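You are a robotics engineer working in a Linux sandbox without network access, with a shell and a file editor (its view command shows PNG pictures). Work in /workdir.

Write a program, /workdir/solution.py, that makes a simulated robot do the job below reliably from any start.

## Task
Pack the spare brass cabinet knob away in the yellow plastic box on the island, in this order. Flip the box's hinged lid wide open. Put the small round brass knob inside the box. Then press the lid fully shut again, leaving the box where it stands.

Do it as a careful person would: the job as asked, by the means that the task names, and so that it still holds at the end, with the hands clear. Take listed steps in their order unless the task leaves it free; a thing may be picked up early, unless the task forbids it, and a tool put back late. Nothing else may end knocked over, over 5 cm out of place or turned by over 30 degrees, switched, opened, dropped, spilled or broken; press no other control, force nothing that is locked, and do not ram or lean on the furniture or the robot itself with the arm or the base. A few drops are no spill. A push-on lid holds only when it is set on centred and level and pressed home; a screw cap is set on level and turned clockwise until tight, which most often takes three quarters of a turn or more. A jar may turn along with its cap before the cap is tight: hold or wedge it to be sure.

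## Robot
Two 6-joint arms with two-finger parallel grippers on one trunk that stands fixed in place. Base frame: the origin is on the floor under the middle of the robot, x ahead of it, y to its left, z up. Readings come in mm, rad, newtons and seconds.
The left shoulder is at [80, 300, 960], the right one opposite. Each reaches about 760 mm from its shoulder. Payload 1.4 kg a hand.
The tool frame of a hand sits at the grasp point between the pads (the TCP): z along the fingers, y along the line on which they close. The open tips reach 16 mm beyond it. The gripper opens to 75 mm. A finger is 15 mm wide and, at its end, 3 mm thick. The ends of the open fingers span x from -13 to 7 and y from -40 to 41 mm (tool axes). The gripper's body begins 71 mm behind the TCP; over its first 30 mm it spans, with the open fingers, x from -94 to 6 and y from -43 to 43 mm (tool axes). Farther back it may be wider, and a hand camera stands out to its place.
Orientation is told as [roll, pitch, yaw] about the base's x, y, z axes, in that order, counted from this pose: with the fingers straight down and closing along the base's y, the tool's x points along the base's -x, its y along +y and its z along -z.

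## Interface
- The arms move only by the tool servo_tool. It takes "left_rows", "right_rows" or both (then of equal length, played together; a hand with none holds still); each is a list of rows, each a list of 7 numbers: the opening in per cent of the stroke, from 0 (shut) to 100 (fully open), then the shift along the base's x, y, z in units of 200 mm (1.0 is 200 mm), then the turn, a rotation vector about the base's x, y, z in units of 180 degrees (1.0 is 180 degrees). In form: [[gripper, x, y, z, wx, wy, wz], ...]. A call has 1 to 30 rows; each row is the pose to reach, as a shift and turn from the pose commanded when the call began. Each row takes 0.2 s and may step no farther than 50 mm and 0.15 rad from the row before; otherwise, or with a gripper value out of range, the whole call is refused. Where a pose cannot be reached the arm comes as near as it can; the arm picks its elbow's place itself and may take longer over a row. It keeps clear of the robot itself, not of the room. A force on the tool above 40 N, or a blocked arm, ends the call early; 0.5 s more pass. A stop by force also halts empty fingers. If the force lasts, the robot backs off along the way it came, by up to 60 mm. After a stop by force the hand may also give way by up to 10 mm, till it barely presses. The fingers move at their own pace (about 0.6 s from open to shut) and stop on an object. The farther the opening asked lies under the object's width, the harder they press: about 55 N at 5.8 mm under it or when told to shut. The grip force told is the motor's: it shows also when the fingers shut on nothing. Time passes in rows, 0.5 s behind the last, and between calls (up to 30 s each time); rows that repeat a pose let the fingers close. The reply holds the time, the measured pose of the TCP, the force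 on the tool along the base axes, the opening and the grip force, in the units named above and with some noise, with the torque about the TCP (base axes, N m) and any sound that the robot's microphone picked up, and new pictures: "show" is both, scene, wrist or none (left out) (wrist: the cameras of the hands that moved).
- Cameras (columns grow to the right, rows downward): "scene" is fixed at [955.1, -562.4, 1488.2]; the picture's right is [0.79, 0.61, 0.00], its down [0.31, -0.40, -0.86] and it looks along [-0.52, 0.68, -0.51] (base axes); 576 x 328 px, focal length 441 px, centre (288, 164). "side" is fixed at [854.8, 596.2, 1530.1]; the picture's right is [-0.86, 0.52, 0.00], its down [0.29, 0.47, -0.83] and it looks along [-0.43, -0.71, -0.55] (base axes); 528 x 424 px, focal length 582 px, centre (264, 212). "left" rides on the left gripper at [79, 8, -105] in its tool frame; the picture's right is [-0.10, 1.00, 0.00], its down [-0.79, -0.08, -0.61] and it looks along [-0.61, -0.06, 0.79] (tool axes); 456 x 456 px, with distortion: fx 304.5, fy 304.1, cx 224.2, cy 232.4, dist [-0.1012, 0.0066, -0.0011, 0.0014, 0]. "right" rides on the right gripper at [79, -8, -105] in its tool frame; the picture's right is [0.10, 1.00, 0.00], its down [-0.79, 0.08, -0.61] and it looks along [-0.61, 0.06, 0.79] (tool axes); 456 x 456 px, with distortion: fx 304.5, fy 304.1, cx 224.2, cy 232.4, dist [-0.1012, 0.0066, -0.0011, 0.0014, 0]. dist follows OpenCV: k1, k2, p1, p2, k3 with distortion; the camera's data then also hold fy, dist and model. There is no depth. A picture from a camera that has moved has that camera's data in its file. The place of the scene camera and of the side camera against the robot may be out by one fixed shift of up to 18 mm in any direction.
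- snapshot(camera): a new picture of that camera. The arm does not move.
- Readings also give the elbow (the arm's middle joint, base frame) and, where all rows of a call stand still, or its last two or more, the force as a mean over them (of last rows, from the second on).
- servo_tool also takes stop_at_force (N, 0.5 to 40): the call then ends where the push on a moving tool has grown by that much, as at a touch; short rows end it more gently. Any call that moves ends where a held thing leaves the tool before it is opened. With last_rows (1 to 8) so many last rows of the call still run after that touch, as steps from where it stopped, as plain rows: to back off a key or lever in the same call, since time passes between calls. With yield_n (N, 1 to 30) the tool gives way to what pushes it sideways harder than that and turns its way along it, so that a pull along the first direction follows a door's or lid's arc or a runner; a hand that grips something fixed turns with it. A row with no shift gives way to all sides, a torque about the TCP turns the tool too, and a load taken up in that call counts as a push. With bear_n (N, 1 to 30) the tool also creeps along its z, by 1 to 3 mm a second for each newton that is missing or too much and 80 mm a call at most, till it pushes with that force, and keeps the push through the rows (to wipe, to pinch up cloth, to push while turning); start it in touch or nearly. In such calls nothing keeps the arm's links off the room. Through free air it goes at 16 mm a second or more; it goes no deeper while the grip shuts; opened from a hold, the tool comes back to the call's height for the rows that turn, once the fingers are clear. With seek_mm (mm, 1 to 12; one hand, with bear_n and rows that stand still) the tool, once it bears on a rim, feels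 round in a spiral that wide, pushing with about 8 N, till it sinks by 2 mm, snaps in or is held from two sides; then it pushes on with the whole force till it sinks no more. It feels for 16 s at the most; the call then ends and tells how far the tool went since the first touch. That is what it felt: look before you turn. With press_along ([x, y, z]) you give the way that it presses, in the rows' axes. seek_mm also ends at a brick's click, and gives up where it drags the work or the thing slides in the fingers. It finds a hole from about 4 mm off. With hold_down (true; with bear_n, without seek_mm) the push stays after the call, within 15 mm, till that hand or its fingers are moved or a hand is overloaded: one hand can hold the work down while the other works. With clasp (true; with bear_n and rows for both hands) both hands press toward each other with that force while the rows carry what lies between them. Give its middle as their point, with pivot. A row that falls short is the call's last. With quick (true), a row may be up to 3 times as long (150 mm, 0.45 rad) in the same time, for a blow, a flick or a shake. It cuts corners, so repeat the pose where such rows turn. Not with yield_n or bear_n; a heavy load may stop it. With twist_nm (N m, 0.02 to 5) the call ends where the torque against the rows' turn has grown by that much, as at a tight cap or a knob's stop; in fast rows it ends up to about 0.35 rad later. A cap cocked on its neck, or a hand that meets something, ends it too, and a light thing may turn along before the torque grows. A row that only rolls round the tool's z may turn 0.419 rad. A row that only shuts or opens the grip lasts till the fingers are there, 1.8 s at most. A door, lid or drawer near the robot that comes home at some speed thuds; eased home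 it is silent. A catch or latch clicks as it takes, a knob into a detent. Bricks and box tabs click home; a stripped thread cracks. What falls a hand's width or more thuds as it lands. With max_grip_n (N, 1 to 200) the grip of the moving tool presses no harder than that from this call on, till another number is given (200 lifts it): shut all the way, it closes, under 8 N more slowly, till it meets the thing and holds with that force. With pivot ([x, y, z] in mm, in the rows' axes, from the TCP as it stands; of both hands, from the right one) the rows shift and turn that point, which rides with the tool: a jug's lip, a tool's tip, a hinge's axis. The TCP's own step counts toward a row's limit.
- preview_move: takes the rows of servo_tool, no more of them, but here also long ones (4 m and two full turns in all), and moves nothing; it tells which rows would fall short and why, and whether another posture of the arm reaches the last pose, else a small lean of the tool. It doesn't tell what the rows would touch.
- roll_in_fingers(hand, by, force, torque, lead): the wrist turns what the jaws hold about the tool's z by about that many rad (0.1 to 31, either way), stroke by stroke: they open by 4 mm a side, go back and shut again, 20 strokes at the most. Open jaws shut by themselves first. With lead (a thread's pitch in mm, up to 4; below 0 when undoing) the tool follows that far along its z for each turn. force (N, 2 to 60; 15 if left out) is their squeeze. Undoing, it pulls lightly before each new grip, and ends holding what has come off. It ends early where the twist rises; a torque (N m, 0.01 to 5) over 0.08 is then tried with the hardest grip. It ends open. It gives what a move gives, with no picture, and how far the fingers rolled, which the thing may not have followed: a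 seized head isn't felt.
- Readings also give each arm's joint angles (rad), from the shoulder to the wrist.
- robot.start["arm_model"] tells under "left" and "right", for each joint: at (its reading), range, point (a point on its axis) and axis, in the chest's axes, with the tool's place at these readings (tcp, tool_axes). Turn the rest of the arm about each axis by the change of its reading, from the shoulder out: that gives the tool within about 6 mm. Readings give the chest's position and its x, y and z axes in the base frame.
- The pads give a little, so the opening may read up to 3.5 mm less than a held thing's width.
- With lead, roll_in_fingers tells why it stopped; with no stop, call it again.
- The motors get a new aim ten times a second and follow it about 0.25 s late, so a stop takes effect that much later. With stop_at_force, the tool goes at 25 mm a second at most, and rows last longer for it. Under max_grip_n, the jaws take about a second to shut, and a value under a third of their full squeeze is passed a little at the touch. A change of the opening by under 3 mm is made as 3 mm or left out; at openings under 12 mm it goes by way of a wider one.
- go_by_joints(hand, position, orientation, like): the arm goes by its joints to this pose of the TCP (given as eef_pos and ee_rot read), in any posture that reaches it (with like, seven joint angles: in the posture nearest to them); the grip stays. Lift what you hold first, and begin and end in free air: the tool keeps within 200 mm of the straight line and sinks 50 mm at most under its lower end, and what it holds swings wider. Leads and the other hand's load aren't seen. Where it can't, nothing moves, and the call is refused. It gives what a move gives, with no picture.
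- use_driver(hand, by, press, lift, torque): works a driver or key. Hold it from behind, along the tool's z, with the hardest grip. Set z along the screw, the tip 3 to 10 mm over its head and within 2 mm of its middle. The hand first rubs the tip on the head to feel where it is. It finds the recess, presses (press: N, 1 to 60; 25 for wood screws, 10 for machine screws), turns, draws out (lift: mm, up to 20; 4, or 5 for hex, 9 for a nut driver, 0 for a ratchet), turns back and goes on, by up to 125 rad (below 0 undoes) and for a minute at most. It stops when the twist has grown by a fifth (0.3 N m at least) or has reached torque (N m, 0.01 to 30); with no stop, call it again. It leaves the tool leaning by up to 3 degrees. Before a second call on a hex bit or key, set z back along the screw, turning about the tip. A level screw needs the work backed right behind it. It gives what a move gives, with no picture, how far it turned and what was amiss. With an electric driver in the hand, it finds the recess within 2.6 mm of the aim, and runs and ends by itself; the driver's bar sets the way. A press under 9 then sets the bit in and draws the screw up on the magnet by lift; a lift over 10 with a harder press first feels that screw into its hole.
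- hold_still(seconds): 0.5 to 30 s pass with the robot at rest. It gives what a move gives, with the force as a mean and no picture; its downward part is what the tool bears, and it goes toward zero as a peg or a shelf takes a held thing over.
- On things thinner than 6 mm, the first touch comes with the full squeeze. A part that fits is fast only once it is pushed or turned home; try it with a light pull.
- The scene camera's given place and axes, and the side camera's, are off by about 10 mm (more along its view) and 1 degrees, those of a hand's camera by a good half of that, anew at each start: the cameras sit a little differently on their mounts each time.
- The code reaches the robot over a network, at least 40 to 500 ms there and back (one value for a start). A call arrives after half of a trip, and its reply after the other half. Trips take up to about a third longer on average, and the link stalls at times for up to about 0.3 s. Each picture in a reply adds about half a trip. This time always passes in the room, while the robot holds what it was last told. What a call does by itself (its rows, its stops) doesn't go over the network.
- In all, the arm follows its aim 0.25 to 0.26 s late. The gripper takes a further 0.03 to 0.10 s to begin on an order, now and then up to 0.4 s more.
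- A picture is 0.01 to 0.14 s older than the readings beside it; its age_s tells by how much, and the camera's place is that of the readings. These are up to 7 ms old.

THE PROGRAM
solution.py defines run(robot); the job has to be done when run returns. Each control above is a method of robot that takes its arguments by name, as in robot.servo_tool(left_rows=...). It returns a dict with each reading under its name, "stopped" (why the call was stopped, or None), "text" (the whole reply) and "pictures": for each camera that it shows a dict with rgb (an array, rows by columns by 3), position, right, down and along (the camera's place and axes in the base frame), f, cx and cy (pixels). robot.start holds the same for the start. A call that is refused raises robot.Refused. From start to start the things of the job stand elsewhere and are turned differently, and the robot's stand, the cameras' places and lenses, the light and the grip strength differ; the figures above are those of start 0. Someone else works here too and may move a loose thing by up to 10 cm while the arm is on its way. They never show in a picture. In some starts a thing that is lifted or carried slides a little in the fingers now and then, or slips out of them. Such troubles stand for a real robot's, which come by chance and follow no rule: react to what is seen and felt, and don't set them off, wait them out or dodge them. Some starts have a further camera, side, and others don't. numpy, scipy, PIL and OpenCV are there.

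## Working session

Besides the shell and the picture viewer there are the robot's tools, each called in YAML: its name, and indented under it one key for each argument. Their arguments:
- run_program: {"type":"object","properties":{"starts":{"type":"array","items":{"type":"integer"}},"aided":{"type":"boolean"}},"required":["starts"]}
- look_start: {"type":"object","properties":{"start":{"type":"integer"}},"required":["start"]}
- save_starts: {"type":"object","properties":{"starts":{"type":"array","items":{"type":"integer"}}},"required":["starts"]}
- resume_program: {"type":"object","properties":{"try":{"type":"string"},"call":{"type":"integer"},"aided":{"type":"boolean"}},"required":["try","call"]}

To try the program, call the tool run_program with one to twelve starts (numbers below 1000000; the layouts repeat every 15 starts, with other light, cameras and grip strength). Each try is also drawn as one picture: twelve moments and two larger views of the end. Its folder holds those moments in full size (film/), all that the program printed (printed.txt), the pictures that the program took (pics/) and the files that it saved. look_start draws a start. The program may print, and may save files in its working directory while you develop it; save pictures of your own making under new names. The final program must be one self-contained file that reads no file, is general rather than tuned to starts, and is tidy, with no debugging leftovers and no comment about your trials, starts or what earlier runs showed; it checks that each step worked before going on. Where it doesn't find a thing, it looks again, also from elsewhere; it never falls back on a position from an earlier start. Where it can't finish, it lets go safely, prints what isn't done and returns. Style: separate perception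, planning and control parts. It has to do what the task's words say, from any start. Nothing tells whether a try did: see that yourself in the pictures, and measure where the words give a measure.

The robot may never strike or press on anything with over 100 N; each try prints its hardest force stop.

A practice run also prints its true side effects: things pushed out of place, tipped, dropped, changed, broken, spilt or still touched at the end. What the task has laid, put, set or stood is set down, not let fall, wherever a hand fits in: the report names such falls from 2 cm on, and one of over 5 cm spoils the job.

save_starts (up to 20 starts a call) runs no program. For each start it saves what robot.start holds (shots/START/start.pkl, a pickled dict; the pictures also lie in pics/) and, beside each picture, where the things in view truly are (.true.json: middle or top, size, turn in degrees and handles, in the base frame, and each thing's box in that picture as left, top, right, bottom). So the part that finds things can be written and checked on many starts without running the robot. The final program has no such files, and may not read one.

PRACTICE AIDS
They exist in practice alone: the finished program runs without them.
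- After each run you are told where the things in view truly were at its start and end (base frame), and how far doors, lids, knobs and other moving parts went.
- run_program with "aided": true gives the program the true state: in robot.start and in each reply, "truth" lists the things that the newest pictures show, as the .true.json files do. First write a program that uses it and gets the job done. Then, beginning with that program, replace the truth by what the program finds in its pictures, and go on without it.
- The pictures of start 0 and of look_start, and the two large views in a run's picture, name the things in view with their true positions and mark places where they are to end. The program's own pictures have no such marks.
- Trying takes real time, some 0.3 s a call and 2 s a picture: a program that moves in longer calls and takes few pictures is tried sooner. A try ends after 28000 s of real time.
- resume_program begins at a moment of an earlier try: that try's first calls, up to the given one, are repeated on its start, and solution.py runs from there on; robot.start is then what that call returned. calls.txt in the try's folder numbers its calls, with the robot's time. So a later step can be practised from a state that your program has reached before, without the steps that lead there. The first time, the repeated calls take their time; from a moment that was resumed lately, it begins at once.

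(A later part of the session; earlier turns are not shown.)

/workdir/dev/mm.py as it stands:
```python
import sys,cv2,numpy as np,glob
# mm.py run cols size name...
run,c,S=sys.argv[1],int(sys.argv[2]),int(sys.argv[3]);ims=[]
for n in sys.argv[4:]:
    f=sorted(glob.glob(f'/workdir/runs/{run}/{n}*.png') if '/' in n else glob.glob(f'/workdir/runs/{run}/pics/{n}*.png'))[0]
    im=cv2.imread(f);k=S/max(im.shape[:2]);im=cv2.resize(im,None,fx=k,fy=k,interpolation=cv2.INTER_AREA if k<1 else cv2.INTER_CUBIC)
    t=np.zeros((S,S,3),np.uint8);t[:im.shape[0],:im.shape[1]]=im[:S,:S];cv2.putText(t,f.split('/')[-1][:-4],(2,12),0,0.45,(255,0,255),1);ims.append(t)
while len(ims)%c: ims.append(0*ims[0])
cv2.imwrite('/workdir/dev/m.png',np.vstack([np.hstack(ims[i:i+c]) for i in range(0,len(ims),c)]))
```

```bash
cd /workdir; cat runs/078_start126/log.txt | head -90; echo; cat runs/078_start129/log.txt | head -50; echo; head -40 runs/078_start128/log.txt
```

```text
edges 352.0
== get_ready 2.3
box [6.1 8.7] -0.86 0.99 92 0.2 0.0
box [ 2.4 -7.4] -0.04 0.96 106 0.57 0.0
front [-1.3  0.7] 0.06 1.2
== find_box 14.1
  ease 0.98
== ready_box 14.1
  peaks [(0.46, array([ 486., -128.,  890.])), (0.13, array([670., -46., 890.]))]
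  closer [ 482.4 -129.4  890. ] [ 482.4 -129.4  890. ] True
== ready_knob 23.9
unlatch left 1 57.0 13.0 44.0
pinned [ 1.8 -0.5 -4.2]  |box 0,1,1 0d lid -0.0
  gap 0.0  |box 0,1,1 0d lid -0.0
  gap 0.0  |box 0,1,1 0d lid -0.0
  miss [ 0.1  0.7 -2. ] 21.0 13.0  |box 0,1,1 0d lid -0.0
  miss [ 0.2  1.  -1.8] 21.0 13.0  |box 0,1,1 0d lid -0.0
  gap 0.0  |box -11,7,1 9d lid -0.0
pried 19 0.0 8.44  |box -11,7,1 9d lid -0.0
open_lid: the catch holds
  failed  |box -11,7,1 9d lid -0.0
box [5.5 8.8] -1.11 0.96 90 2.0 0.0
box [ 3.2 -8. ] -0.07 0.97 106 2.0 0.0
  ease 0.94
plan_opening left 2.2
lid 0.0 0.0  |box -11,7,1 9d lid -0.0
unlatch left 1 57.0 13.0 44.0
pinned [ 0.5 -0.2 -6.2]  |box -11,8,1 8d lid -0.0
  gap 0.0  |box -11,9,1 8d lid -0.0
  gap 0.0  |box -11,9,1 8d lid -0.0
  miss [ 0.1  1.2 -1.8] 21.0 13.0  |box -11,9,1 8d lid -0.0
  gap 0.0  |box -25,14,1 17d lid -0.0
pried 19 0.0 8.59  |box -25,14,1 17d lid -0.0
open_lid: the catch holds
  failed  |box -25,14,1 17d lid -0.0
box [3.8 8.9] -0.94 0.98 92 2.0 0.0
box [ 0.9 -7.8] -0.72 0.98 135 2.0 0.0
  ease 0.93
plan_opening left 2.2
lid 0.0 0.0  |box -25,14,1 17d lid -0.0
unlatch left 1 57.0 13.0 36.0
pinned [-0.7 -1.7 -4.6]  |box -26,16,1 16d lid -0.0
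  gap 0.0  |box -26,16,1 16d lid -0.0
  gap 0.0  |box -26,16,1 16d lid -0.0
  miss [ 0.1  1.2 -1.6] 21.0 13.0  |box -26,16,1 16d lid -0.0
  gap 0.0  |box -40,22,1 23d lid -0.0
pried 19 0.0 6.83  |box -40,22,1 23d lid -0.0
open_lid: the catch holds
  failed  |box -40,22,1 23d lid -0.0
box [4.4 9.5] -0.72 0.98 91 2.0 0.0
box [ 2.2 -8. ] 0.27 0.96 142 2.0 0.0
  ease 0.92
plan_opening left 2.2
lid 0.0 0.0  |box -40,22,1 23d lid -0.0
unlatch left 1 57.0 13.0 44.0
pinned [ 1.5 -0.7 -4.8]  |box -40,22,1 23d lid -0.0
  gap 0.0  |box -40,22,1 23d lid -0.0
  gap 0.0  |box -40,22,1 23d lid -0.0
  miss [ 0.2  1.1 -1.4] 21.0 13.0  |box -40,23,1 23d lid -0.0
  gap 0.0  |box -55,27,1 31d lid -0.0
pried 19 0.0 8.46  |box -55,27,1 31d lid -0.0
open_lid: the catch holds
  failed  |box -55,27,1 31d lid -0.0
box [5.2 9.8] -0.92 0.95 86 2.0 0.0
box [ 2.3 -7.1] 0.44 0.97 144 2.0 0.0
  ease 0.9
plan_opening left 2.2
lid 0.0 0.0  |box -55,27,1 31d lid -0.0
unlatch left 1 57.0 13.0 44.0
pinned [ 1.7 -0.1 -6.7]  |box -55,27,1 31d lid -0.0
  gap 0.0  |box -55,27,1 31d lid -0.0
  gap 0.0  |box -55,27,1 31d lid -0.0
  miss [ 0.1  0.8 -1.5] 21.0 13.0  |box -55,27,1 31d lid -0.0
  gap 0.0  |box -67,30,1 36d lid -0.0
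pried 19 0.0 5.09  |box -67,30,1 36d lid -0.0
open_lid: the catch holds
  failed  |box -67,30,1 36d lid -0.0
box [6.5 9.4] -0.9 0.87 78 2.0 0.0
box [ 2.5 -7.7] 0.58 0.96 147 2.0 0.0
  ease 0.9
plan_opening left 2.2
lid 0.0 0.0  |box -67,30,1 36d lid -0.0
unlatch left 1 57.0 13.0 44.0
pinned [ 1.3 -0.5 -5.7]  |box -67,31,1 36d lid -0.0
  gap 0.0  |box -67,31,1 36d lid -0.0
  gap 0.0  |box -67,31,1 36d lid -0.0
  miss [ 0.2  2.3 -1.8] 21.0 13.0  |box -67,31,1 36d lid -0.0
  miss [ 0.3 -0.1 -1.6] 21.0 13.0  |box -67,31,1 36d lid -0.0
  gap 0.0  |box -77,32,1 40d lid -0.0
pried 19 0.0 3.31  |box -77,32,1 40d lid -0.0

edges 416.0
== get_ready 2.4
box [-3.7 11.9] 0.18 0.91 80 0.28 0.0
box [ 11.3 -14.7] 0.34 0.95 108 0.28 0.0
front [ 4.  -4.8] 1.58 0.97
== find_box 20.3
  ease 0.89
== ready_box 20.3
  peaks [(0.45, array([ 448., -210.,  890.])), (0.09, array([738., -92., 890.]))]
  closer [ 446.6 -209.2  890. ] [ 446.6 -209.2  890. ] True
== ready_knob 32.9
unlatch right -1 57.0 13.0 36.0
pinned [ 1.3 -0.9 -5.1]  |box -2,-1,1 1d lid -0.0
  gap 0.0  |box -2,-1,1 1d lid -0.0
  gap 0.0  |box -2,-1,1 1d lid -0.0
  miss [ 0.7  0.8 -1.3] 21.0 13.0  |box -2,-1,1 1d lid -0.0
  gap 0.93  |box 0,1,1 0d lid 2.4
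pried 19 0.05 -0.44  |box 0,1,1 0d lid 2.4
plan_opening left 1.86
lid 0.0 0.0  |box -1,1,1 0d lid 2.6
open_lid: the lid is still latched
  failed  |box -1,1,1 0d lid 2.6
box [-2.1 12.8] -0.18 0.89 78 1.63 0.0
box [  8.3 -13.3] 0.3 0.92 107 1.63 0.0
  ease 0.85
plan_opening right 2.0
lid 0.0 0.0  |box -1,1,1 0d lid 2.6
unlatch right -1 57.0 13.0 44.0
pinned [ 3.1 -0.9 -6.4]  |box -1,1,1 0d lid 2.4
  gap 0.53  |box -1,1,1 0d lid 2.4
  gap 0.47  |box -1,1,1 0d lid 2.4
  gap 0.94  |box -1,1,1 0d lid 2.4
pried 19 0.05 0.06  |box -1,1,1 0d lid 2.4
plan_opening left 1.86
lid 0.0 0.45  |box -2,0,1 0d lid 2.6
  lifted  |box 6,5,1 0d lid 9.1
  swung  |box 6,6,1 0d lid 105.0
lid 105.0 0.0  |box 6,6,1 0d lid 105.0
== open_lid 226.1
  closer [ 411.8 -228.4  890. ] [ 411.8 -228.4  890. ] True
pack left 2.84
  at knob [ 1.8 -4.1 23.6]  |box 6,6,1 0d lid 105.0
  at knob [ 1.1  2.1 19.1]  |box 6,6,1 0d lid 105.0
  at knob [-1.8  1.3  1.3]  |box 6,6,1 0d lid 105.0
  grip 15.9  |box 6,6,1 0d lid 105.0
place 2.12
  down 15.9  |box 6,6,1 0d lid 105.0
  inside 0.26 [-1.9 13.6  3. ]
== pack_knob 296.1
plan_closing left 1.51

edges 344.0
== get_ready 2.4
box [22.9 25.5] -1.4 0.9 71 0.23 0.0
box [ 5.8 -6.7] -1.49 0.97 114 0.74 0.0
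== find_box 8.6
  ease 1.02
== ready_box 8.6
  peaks [(0.43, array([ 514., -244.,  890.])), (0.09, array([ 334., -264.,  890.]))]
  closer [ 514.5 -245.4  890. ] [ 514.5 -245.4  890. ] True
== ready_knob 16.9
unlatch right -1 57.0 13.0 36.0
pinned [ 2.8  0.6 -0.1]  |box 1,-2,1 0d lid -0.0
  gap 0.0  |box 1,-2,1 0d lid -0.0
  gap 0.0  |box 1,-2,1 0d lid -0.0
  miss [0.4 1.1 0.5] 21.0 25.0  |box 1,-2,1 0d lid -0.0
  gap 0.0  |box 0,-6,1 -4d lid -0.0
pried 19 0.0 -4.03  |box 0,-6,1 -4d lid -0.0
open_lid: the catch holds
  failed  |box -1,-6,0 -4d lid -0.0
box [23.2 24.4] -1.18 0.94 75 1.32 0.0
box [ 5.8 -6. ] -1.17 0.95 112 1.8 0.0
  ease 1.08
plan_opening right 1.98
lid 0.0 0.0  |box -1,-6,0 -4d lid -0.0
unlatch right -1 57.0 13.0 44.0
pinned [ 2.   0.8 -0.4]  |box 0,-7,1 -4d lid -0.0
  gap 0.0  |box 0,-7,1 -3d lid -0.0
  gap 0.0  |box 0,-8,1 -3d lid -0.0
  miss [ 1.   0.2 -1.5] 21.0 19.0  |box 0,-7,1 -3d lid -0.0
  gap 2.76  |box -1,-9,1 -5d lid 2.5
pried 19 0.05 -0.74  |box -1,-9,1 -5d lid 2.5
plan_opening right 1.9
lid 0.0 1.21  |box -2,-9,1 -5d lid 2.6
  lifted  |box -4,-1,1 -5d lid 9.5
  swung  |box -4,-1,1 -5d lid 105.0
lid 106.9 0.0  |box -4,-1,1 -5d lid 105.0
== open_lid 176.1
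  closer [ 518.  -245.5  890. ] [ 518.  -245.5  890. ] True
pack right 3.14
  at knob [-1.5  1.1 18. ]  |box -4,-1,1 -5d lid 105.0
```

```bash
cd /workdir; sed -n 8,32p runs/078_start126/trace.txt | cut -c1-200; ls runs/078_start126/pics | grep png | head -30 | tr '\n' ' '; echo; ls runs/078_start129/pics | grep png | head -40 | tr '\n' ' '; sed -n 1,128p src/b_find.py
```

```text
31.9 r n5 cmd-pose [ 1.4  2.6 -5.6] goal-pose [-0.6 -0.  -2.4] qc-q [  5  21 -20   5   8   7] F [-12.5  -1.8  -1.6] q [0.24, 0.9, 0.89, 0.94, 0.48, 0.26]  |box 0,0,0 0d lid -0.0
33.3 r n4 cmd-pose [-0.8  1.9  3.2] goal-pose [0.6 0.1 1.8] qc-q [  5 -14  10 -11   9  10] F [ 2.3 -1.8 -0.3] q [0.26, 0.9, 0.95, 0.88, 0.48, 0.28]  |box 0,0,0 0d lid -0.0
34.5 r n3 cmd-pose [-0.2  1.8  4.9] goal-pose [ 0.8 -0.3  1.6] qc-q [  6 -17  10 -14   9  13] F [-2.3 -0.4 -0.9] q [0.26, 0.9, 0.95, 0.88, 0.48, 0.29]  |box 0,0,0 0d lid -0.0
35.7 r n3 cmd-pose [0.4 1.8 6.1] goal-pose [ 1.  -0.7  1.1] qc-q [  4 -18   9 -17   8  15] F [-0.8 -1.  -2.1] q [0.26, 0.9, 0.95, 0.88, 0.48, 0.29]  |box 0,0,0 0d lid -0.0
37.0 r n3 cmd-pose [ 1.7 -0.8  6.4] goal-pose [-0.9  1.   0.4] qc-q [ -1 -11  -9   1   7   0] F [-0.3  0.1 -1.6] q [0.26, 0.89, 0.96, 0.86, 0.48, 0.3]  |box 0,0,0 0d lid -0.0
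40.0 r n12 cmd-pose [ -3.6  -3.3 -44.7] goal-pose [-0.3 -0.6  3.2] qc-q [ 16  48  15  33 116 -40] F [ 8.  -2.3  9.1] q [0.27, 0.89, 1.01, 0.79, 0.49, 0.32]  |box 0,1,1 0d lid -0.0
43.9 l n16 cmd-pose [-0.3 -1.8 -2.7] goal-pose [-3.4  0.5 -3.1] qc-q [ 3 10  2 -2 -7  4] F [0.  0.3 1.7] q [-0.08, 0.35, 1.62, 0.88, 0.64, 0.77]  |box 0,1,1 0d lid -0.0
46.0 l n4 cmd-pose [ 1.5  0.8 -2.9] goal-pose [-2.1  2.5 -1. ] qc-q [-1  8 -5  0  8 -3] F [-8.8  0.2 -0.7] q [0.03, 0.46, 1.62, 0.63, 0.66, 0.94]  |box 0,1,1 0d lid -0.0
47.7 l n3 cmd-pose [ 0.4 -0.7 -4. ] goal-pose [-2.8  1.  -1.5] qc-q [ 2  8 -3  2  8 -2] F [-4.7  0.5 -1.2] q [0.05, 0.47, 1.62, 0.6, 0.66, 0.96]  |box 0,1,1 0d lid -0.0
48.9 l n3 cmd-pose [-2.1  1.4  0.4] goal-pose [ 0.  -1.3  0.7] qc-q [ -2 -12   9   2   8  -3] F [ 2.  -0.1 -0.4] q [0.04, 0.47, 1.63, 0.62, 0.66, 0.96]  |box 0,1,1 0d lid -0.0
50.5 l n2 cmd-pose [ 0.7 -2.1 -5.5] goal-pose [ 0.1 -0.5  0.3] qc-q [ 7 10 -1 -7 11  5] F [-2.8  1.5  1. ] q [0.05, 0.47, 1.63, 0.59, 0.67, 0.98]  |box 0,1,1 0d lid -0.0
52.1 l n5 cmd-pose [ 4.6 -7.1  5.6] goal-pose [1.6 2.8 1.8] qc-q [ 11  10 -17 -29 -21  12] F [-5.4  1.7 -1.2] q [0.07, 0.47, 1.63, 0.59, 0.68, 0.99]  |box 0,1,1 0d lid -0.0
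53.8 l n3 cmd-pose [1.9 1.8 5. ] goal-pose [0.4 0.2 1.8] qc-q [ -7  -1 -13   6 -10  -4] F [-3.8 -1.2 -0.5] q [0.06, 0.47, 1.63, 0.6, 0.68, 0.98]  |box 0,1,1 0d lid -0.0
55.0 l n3 cmd-pose [ 3.5  0.4 10.4] goal-pose [-0.5 -1.7  1. ] qc-q [ -4 -12 -11 -13 -11  -4] F [-0.8 -1.1 -2.6] q [0.05, 0.47, 1.62, 0.6, 0.68, 0.98]  |box 0,1,1 0d lid -0.0
56.2 l n3 cmd-pose [-1.5 -1.8  5.6] goal-pose [0.7 0.7 1.5] qc-q [  2  -8  -2   3 -11  -4] F [5.7 1.6 0.3] q [0.06, 0.47, 1.64, 0.58, 0.68, 0.98]  |box 0,1,1 0d lid -0.0
57.4 l n3 cmd-pose [2.7 0.7 0.6] goal-pose [ 1.5 -0.4  0.7] qc-q [ -3  11 -17   7  -9  -3] F [-4.3 -0.1 -1.1] q [0.05, 0.47, 1.63, 0.6, 0.67, 0.98]  |box 0,1,1 0d lid -0.0
59.0 l n5 cmd-pose [ 4.5 -7.6  7.7] goal-pose [1.6 2.7 2.8] qc-q [ 13   7 -20 -30 -23  10] F [-5.2  2.5 -2.1] q [0.07, 0.48, 1.63, 0.59, 0.68, 0.99]  |box 0,1,1 0d lid -0.0
65.2 l n25 cmd-pose [ 5.9 -4.9 18.6] goal-pose [10.6  4.2 10.1] qc-q [  6 -11 -17 -45  -9   1] F [ 2.1  0.3 -2.4] q [0.21, 0.01, 2.4, -0.41, 1.03, 0.75]  |box -11,7,1 9d lid 0.0
65.2 r n25 cmd-pose [ -2.5  -7.1 -44.9] goal-pose [ 0.8 -4.4  3. ] qc-q [  5  49  22  27 102 -36] F [ 0.9 -0.9  7.3] q [0.28, 0.89, 1.0, 0.8, 0.5, 0.32]  |box -11,7,1 9d lid 0.0
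67.4 l n8 cmd-pose [-2.  -0.1  0.3] goal-pose [ 1.8 -1.7  1.6] qc-q [ 0 -8  2  8 -3 -3] F [ 5.2 -1.5 -1.6] q [0.13, -0.05, 2.4, -0.37, 0.98, 0.72]  |box -11,7,1 9d lid -0.0
71.7 l n18 cmd-pose [-0.3  1.1 -4.5] goal-pose [ 0.5 -0.2  1.2] qc-q [-5 13 -1  6 -5  2] F [-0.1 -0.7  2.5] q [-0.0, 0.36, 1.77, 0.51, 0.69, 0.87]  |box -11,7,1 9d lid -0.0
75.1 r n11 cmd-pose [ 1.4 -0.8 -1.6] goal-pose [ 0.   0.9 -0.1] qc-q [ -4  16 -18  11 -13  -3] F [-10.1  -0.7  -2.6] q [0.23, 0.92, 0.83, 1.02, 0.48, 0.23]  |box -11,7,1 9d lid -0.0
78.6 r n14 cmd-pose [-4.1 -2.7  0.4] goal-pose [ 1.2 -0.8  0.6] qc-q [ -8 -11   9   3   4  -8] F [ 6.6 -1.5  3.8] q [-0.19, -0.02, 1.64, 1.27, 1.58, 0.02]  |box -11,7,1 9d lid -0.0
80.8 l n8 cmd-pose [-0.9  1.5  8.2] goal-pose [-1.2  0.1  0.5] qc-q [ -6 -15 -11  11  -8 -13] F [-0.7 -0.8 -2.4] q [-0.08, 0.31, 1.67, 0.76, 0.65, 0.76]  |box -11,7,1 9d lid -0.0
84.3 l n14 cmd-pose [-0.7  1.5  2.9] goal-pose [ 0.5 -1.2 -2.7] qc-q [ 0 -8 -3  3  9 -2] F [ 0.8 -0.4 -0.7] q [-0.2, -0.03, 1.63, 1.27, 1.57, 0.01]  |box -11,7,1 9d lid -0.0
000_left.png 000_right.png 000_scene.png 000_side.png 002_left.png 003_right.png 004_scene.png 006_left.png 009_left.png 012_scene.png 014_right.png 017_right.png 027_left.png 030_left.png 033_left.png 037_left.png 044_left.png 050_left.png 057_scene.png 059_left.png 062_left.png 066_right.png 075_left.png 077_left.png 079_left.png 086_left.png 091_left.png 098_scene.png 100_left.png 103_left.png 
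000_left.png 000_right.png 000_scene.png 000_side.png 002_left.png 003_right.png 004_scene.png 006_left.png 011_right.png 014_scene.png 016_right.png 020_left.png 028_right.png 031_right.png 034_right.png 041_right.png 047_right.png 055_left.png 059_scene.png 061_left.png 066_right.png 070_left.png 080_right.png 082_right.png 085_right.png 088_right.png 095_left.png 100_left.png 107_left.png 110_right.png 114_left.png 116_left.png 118_left.png 121_left.png 124_left.png 128_left.png 133_left.png 137_left.png 145_left.png 149_left.png 

TABLE_Z = 890.0
AREA = (330, 800), (-560, 560)  # where on the island the things of the job are looked for
SHUT_GAP = 0.22  # a lid with more of a gap than this is ajar
FAR = 650.0  # from farther than this a camera shows no fine detail
HALF_TURN = Pose(turn([0, 0, np.pi]))


def on_level(pic, pixels, z):
    """Where the rays through pixels meet a level plane."""
    d = pic.rays(pixels) @ pic.place.R.T
    return pic.place.p + d * ((z - pic.place.p[2]) / np.minimum(d[..., 2], -1e-3))[..., None]


def standing(x, y, yaw):
    return Pose(turn([0, 0, yaw]), [x, y, TABLE_Z])


def levelled(box, z=TABLE_Z):
    return standing(*box.p[:2], np.arctan2(box.R[1, 0], box.R[0, 0])).shifted([0, 0, z - TABLE_Z])


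def facing_like(box, other):
    """A pose of the box, with front and back swapped if that makes it more like another."""
    return box if box.R[:, 0] @ other.R[:, 0] > 0 else box @ HALF_TURN


def box_mask(pic, box, angle=0.0):
    """The pixels that the box covers."""
    seen = pic.place.inv() @ box
    bodies = [X[X[:, 2] > 8] for X in (seen @ BASE, seen @ lid_pose(angle) @ LID) if X[:, 2].max() > 20]
    return pic.fill(*(cv2.convexHull(pic.pixels(X).astype(np.float32))[:, 0] for X in bodies)) > 0


def yellow_patches(pic):
    """Yellow patches on the island that are large enough to be the box: their masks and rough places."""
    for level in (0.2, 0.13, 0.07):
        yellow = grow(grow((pic.yellow > level) & (pic.hidden == 0), -1), 2)
        _, labels, stats, centres = cv2.connectedComponentsWithStats(yellow.astype(np.uint8))
        for k in 1 + np.argsort(-stats[1:, cv2.CC_STAT_AREA])[:6]:
            middle = on_level(pic, centres[k], TABLE_Z + 42)
            size = stats[k, cv2.CC_STAT_AREA] * (norm(middle - pic.place.p) / pic.f[0]) ** 2
            if 6000 < size < 90000 and all(low < v < high for v, (low, high) in zip(middle, AREA)):
                yield labels == k, middle


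def plausible(fit):
    """Whether enough edges match, and the picture is yellow, save for glare, where an open lid would stand."""
    if fit is None or fit.support < 0.45:
        return False
    pic = fit.pic
    yellow, glare = (pic.yellow > 0.05) | (pic.chroma[..., 1] < -0.8), pic.colour[..., 1] >= 235
    lid = box_mask(pic, fit.pose, fit.angle) & ~box_mask(pic, fit.pose) & (pic.hidden == 0) & (yellow | ~glare)
    return fit.angle < 1 or (lid.sum() > 50 and yellow[lid].mean() > 0.6)


def best_fit(fits):
    return max(filter(plausible, fits), key=lambda fit: fit.count * fit.support ** 2, default=None)


def search_box(pic, angle=0.0):
    """Finds the box anywhere on the island by its colour and outline. When it is shut, front and back may be swapped."""
    fits = []
    for patch, middle in yellow_patches(pic):
        def overlap(x):
            mask = box_mask(pic, standing(*x), angle) & (pic.hidden == 0)
            return (mask & patch).sum() / (mask | patch).sum()

        moves = np.vstack([np.zeros(3), np.eye(3), -np.eye(3)]) * [1, 1, 0.012]
        guesses = [np.r_[middle[:2], yaw] for yaw in np.radians(np.arange(0, 360 if angle > 0.3 else 180, 15))]
        for size, kept in ((40, 4), (40, 4), (25, 3), (25, 2), (15, 2), (10, 1), (6, 1), (3, 1)):
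            guesses = [max(x + size * moves, key=overlap) for x in sorted(guesses, key=overlap)[-kept:]]
        if overlap(guesses[0]) > 0.5:
            far = norm(middle - pic.place.p) > FAR
            options = dict(tilt=0.015, reaches=(10, 6, 4, 3, 3)) if far else dict(shift=30)
            fit = fit_box(pic, standing(*guesses[0]), angle, **options)
            if fit and not far and fit.support < 0.8:
                fit = fit_box(pic, fit.pose, angle)
            if fit and fit.support > 0.55:
                fits.append(fit)
                if fit.support > 0.8:
                    break
    return best_fit(fits)


def front_vote(pic, box):
    """Above zero if the pose has the box's front right, below if it is swapped: only the front has a catch plate."""
    side = np.sign((box.inv() @ pic.place.p)[0])
    eye = box.inv() @ pic.place.p - [side * HALF_DEPTH, 0, 35]
    square, scale = side * unit(eye)[0], pic.f[0] / norm(eye)
    y, z = np.meshgrid(np.arange(-46, 47), np.arange(25, 35))
    wall = pic.place.inv() @ box @ np.stack([side * HALF_DEPTH + 0 * y, y, z], -1)
    line = np.log(pic.sample(pic.colour, pic.pixels(wall)) + 8).mean(0)
    edges = np.array([line[k - 8:k - 1].mean(0) - line[k + 2:k + 9].mean(0) for k in range(12, 81)])
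    if square < 0.25 or np.isnan(edges).any() or (line[:, 1] - line[:, 2]).min() < 0.15:
        return 0.0
    contrast = max(norm(edges[k] - edges[k + 50]) - norm(edges[k] + edges[k + 50]) / 2 for k in range(19)) / 2
    return side * min(square * scale, 1.0) * np.clip((contrast - 0.14) / 0.07, -1, 1)


def gap_size(pic, box):
    """Width times darkness of the gap under the lid's front, not counting a thin seam; None if it can't be seen well."""
    seam, along = resample(ring(SEAM_Z, 0, 13), 1.0)
    eye, aside = box.inv() @ pic.place.p - seam, np.abs(seam[:, 1])
    square = (unit(eye) * np.cross(along, [0, 0, 1])).sum(1)
    shown = (seam[:, 0] > 35) & (aside > 44) & (aside < 103) & (square > np.maximum(0.4 * norm(eye) / pic.f[0], 0.25))
    strip = seam[shown] + np.arange(-9.5, 15.5, 0.5)[:, None, None] * [0, 0, 1]
    light = np.exp(pic.sample(pic.light, pic.pixels(pic.place.inv() @ box @ strip)))
    light = light[:, np.isfinite(light).all(0)]
    if light.shape[1] < 15:
        return None
    without_seam, without_gap = (cv2.morphologyEx(light, cv2.MORPH_CLOSE, np.ones((n, 1), np.uint8)) for n in (7, 21))
    return float(np.median(np.maximum(0.85 - without_seam / without_gap, 0).sum(0)) * 0.5)


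def brass_on_island(pic, box, angle):
    """How much yellower than wood each pixel beside the box is."""
    covered, distance = box_mask(pic, box, angle), norm(box.p - pic.place.p)
    if distance > FAR:
        labels = cv2.connectedComponents(((pic.yellow > 0.2) | covered).astype(np.uint8))[1]
        covered = np.isin(labels, labels[covered])
    return np.where(grow(covered, 4 * pic.f[0] / distance + 2), np.nan, -(pic.chroma[..., 1] + 1.3 * pic.chroma[..., 0]))


def brass_in_box(pic, box):
    """How much redder or paler than the plastic each pixel inside the open box is, and how sharply it is shaded."""
    opening = (pic.fill(pic.pixels(pic.place.inv() @ box @ ring(SEAM_Z, 4))) > 0) & (pic.hidden == 0)
```

```bash
cd /workdir; python3 dev/mm.py 078_start129 3 456 047_right 055_left 066_right 080_right 095_left 088_right; cp dev/m.png dev/m1.png; python3 dev/mm.py 078_start126 3 456 044_left 050_left 086_left 091_left 012_scene 057_scene; for d in runs/07*_start* runs/06*_start*; do [ -f $d/log.txt ] && grep -H "^pried" $d/log.txt | sed 's/runs.//; s/.log.txt//' ; done | awk '{print}' | grep -v " 0.05 " | cut -c1-100
```

```text
070_start10:pried 19 2.66  |box 3,-1,0 29d lid 2.4
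070_start27:pried 19 0.42  |box 3,1,0 -7d lid -0.0
070_start27:pried 22 0.58  |box -4,-5,0 -13d lid -0.0
070_start27:pried 25 3.66  |box -2,-4,0 -12d lid 2.5
070_start3:pried 19 4.4  |box -3,-1,0 10d lid 2.5
070_start5:pried 19 2.94  |box -1,-2,0 -2d lid 2.5
070_start9:pried 19 3.5  |box 3,0,0 8d lid 2.3
071_start30:pried 19 3.45  |box 0,1,1 0d lid 2.4
071_start34:pried 19 4.03  |box -2,5,1 -3d lid 2.5
071_start37:pried 19 3.69  |box -1,0,1 0d lid 2.4
071_start43:pried 19 3.4  |box 1,0,1 0d lid 2.4
071_start43:pried 19 3.42  |box 4,-1,1 -1d lid 2.4
071_start43:pried 19 3.34  |box 7,-1,1 -1d lid 2.3
071_start45:pried 19 3.97  |box 1,1,1 0d lid 2.5
071_start55:pried 19 2.43  |box -5,0,1 0d lid 2.4
071_start56:pried 19 4.17  |box -1,1,1 2d lid 2.5
071_start57:pried 19 3.17  |box 1,0,1 1d lid 2.5
072_start37:pried 19 3.79  |box -1,1,1 0d lid 2.4
072_start43:pried 19 3.32  |box 0,0,1 0d lid 2.4
072_start60:pried 19 0.32  |box -10,4,1 5d lid -0.0
072_start60:pried 22 3.9  |box -10,4,1 5d lid 2.5
072_start61:pried 19 2.24  |box -3,-1,1 0d lid 2.4
072_start62:pried 19 4.11  |box 1,0,1 -1d lid 2.5
072_start63:pried 19 4.0  |box 0,3,1 0d lid 2.4
072_start64:pried 19 4.17  |box -5,7,1 0d lid 2.3
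072_start65:pried 19 2.25  |box -5,-1,1 -3d lid 2.4
072_start66:pried 19 4.27  |box -1,2,1 1d lid 2.6
072_start67:pried 19 3.87  |box 0,1,1 0d lid 2.4
073_start65:pried 19 2.38  |box -4,-1,1 -3d lid 2.4
073_start68:pried 19 2.78  |box 0,-3,1 -1d lid 2.4
073_start69:pried 19 3.07  |box -1,-1,1 0d lid 2.5
073_start70:pried 19 2.42  |box -2,1,1 -1d lid 2.4
073_start71:pried 19 0.49  |box 2,0,1 -2d lid -0.0
073_start71:pried 22 4.96  |box 1,0,1 -2d lid 2.4
073_start72:pried 19 2.55  |box 1,-1,1 0d lid 2.3
073_start73:pried 19 3.78  |box 0,1,1 0d lid 2.5
073_start74:pried 19 0.3  |box -5,-5,1 1d lid -0.0
073_start74:pried 22 2.68  |box -5,-5,1 1d lid 2.6
074_start76:pried 19 2.63  |box -2,0,1 0d lid 2.3
074_start77:pried 19 0.39  |box 1,-1,0 -2d lid -0.0
074_start77:pried 22 4.8  |box 5,-5,0 -7d lid 2.6
074_start78:pried 19 3.94  |box 0,1,1 0d lid 2.4
074_start80:pried 19 3.34  |box -11,-7,1 -1d lid 2.5
074_start81:pried 19 0.59  |box -7,4,1 6d lid -0.0
074_start81:pried 22 0.56  |box -19,11,1 17d lid -0.0
074_start81:pried 19 0.49  |box -49,8,1 38d lid -0.0
074_start81:pried 22 0.47  |box -52,9,1 38d lid -0.0
074_start81:pried 25 3.62  |box -60,14,1 35d lid 2.5
074_start82:pried 19 3.29  |box 0,0,1 0d lid 2.4
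074_start83:pried 19 3.23  |box 0,-3,1 -1d lid 2.4
074_start84:pried 19 2.92  |box -1,0,1 0d lid 2.5
076_start100:pried 19 1.0 -0.17  |box -3,-1,1 0d lid 2.4
076_start101:pried 19 4.25 -0.5  |box 0,1,1 0d lid 2.5
076_start102:pried 19 2.92 0.02  |box 1,0,1 0d lid 2.5
076_start103:pried 19 3.47 -0.37  |box 1,1,1 0d lid 2.4
076_start104:pried 19 2.43 0.64  |box -1,-2,1 1d lid 2.5
076_start109:pried 19 4.0 -0.78  |box -5,4,1 -2d lid 2.5
076_start66:pried 19 4.31 0.64  |box -1,2,1 1d lid 2.5
076_start83:pried 19 3.35 -1.08  |box 0,-2,1 -1d lid 2.5
078_start126:pried 19 0.0 8.44  |box -11,7,1 9d lid -0.0
078_start126:pried 19 0.0 8.59  |box -25,14,1 17d lid -0.0
078_start126:pried 19 0.0 6.83  |box -40,22,1 23d lid -0.0
078_start126:pried 19 0.0 8.46  |box -55,27,1 31d lid -0.0
078_start126:pried 19 0.0 5.09  |box -67,30,1 36d lid -0.0
078_start126:pried 19 0.0 3.31  |box -77,32,1 40d lid -0.0
078_start128:pried 19 0.0 -4.03  |box 0,-6,1 -4d lid -0.0
066_start18:pried 19 4.03  |box 0,2,1 0d lid 2.4
066_start27:pried 19 3.47  |box 1,-1,1 0d lid 2.5
066_start30:pried 19 3.31  |box 0,0,1 0d lid 2.4
066_start30:pried 19 3.61  |box 3,-2,1 1d lid 2.4
066_start30:pried 19 3.47  |box 5,-5,1 1d lid 2.4
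066_start38:pried 19 2.9  |box 0,-1,1 0d lid 2.2
066_start41:pried 19 3.77  |box -1,0,1 1d lid 2.3
066_start46:pried 19 2.44  |box -5,-1,1 -1d lid 2.4
066_start47:pried 19 4.45  |box 0,0,1 -1d lid 2.4
066_start49:pried 19 4.21  |box -4,9,1 2d lid 2.5
066_start50:pried 19 2.7  |box -4,-3,1 -1d lid 2.5
066_start52:pried 19 0.23  |box -9,1,1 5d lid -0.0
066_start52:pried 22 3.32  |box -9,1,1 5d lid 2.5
069_start1:pried 19 3.2  |box -2,1,0 -8d lid 2.3
069_start12:pried 19 3.3  |box 1,1,0 -9d lid 2.5
069_start13:pried 19 3.27  |box 14,0,0 -35d lid 2.4
069_start14:pried 19 3.64  |box 3,-2,0 -11d lid 2.5
```

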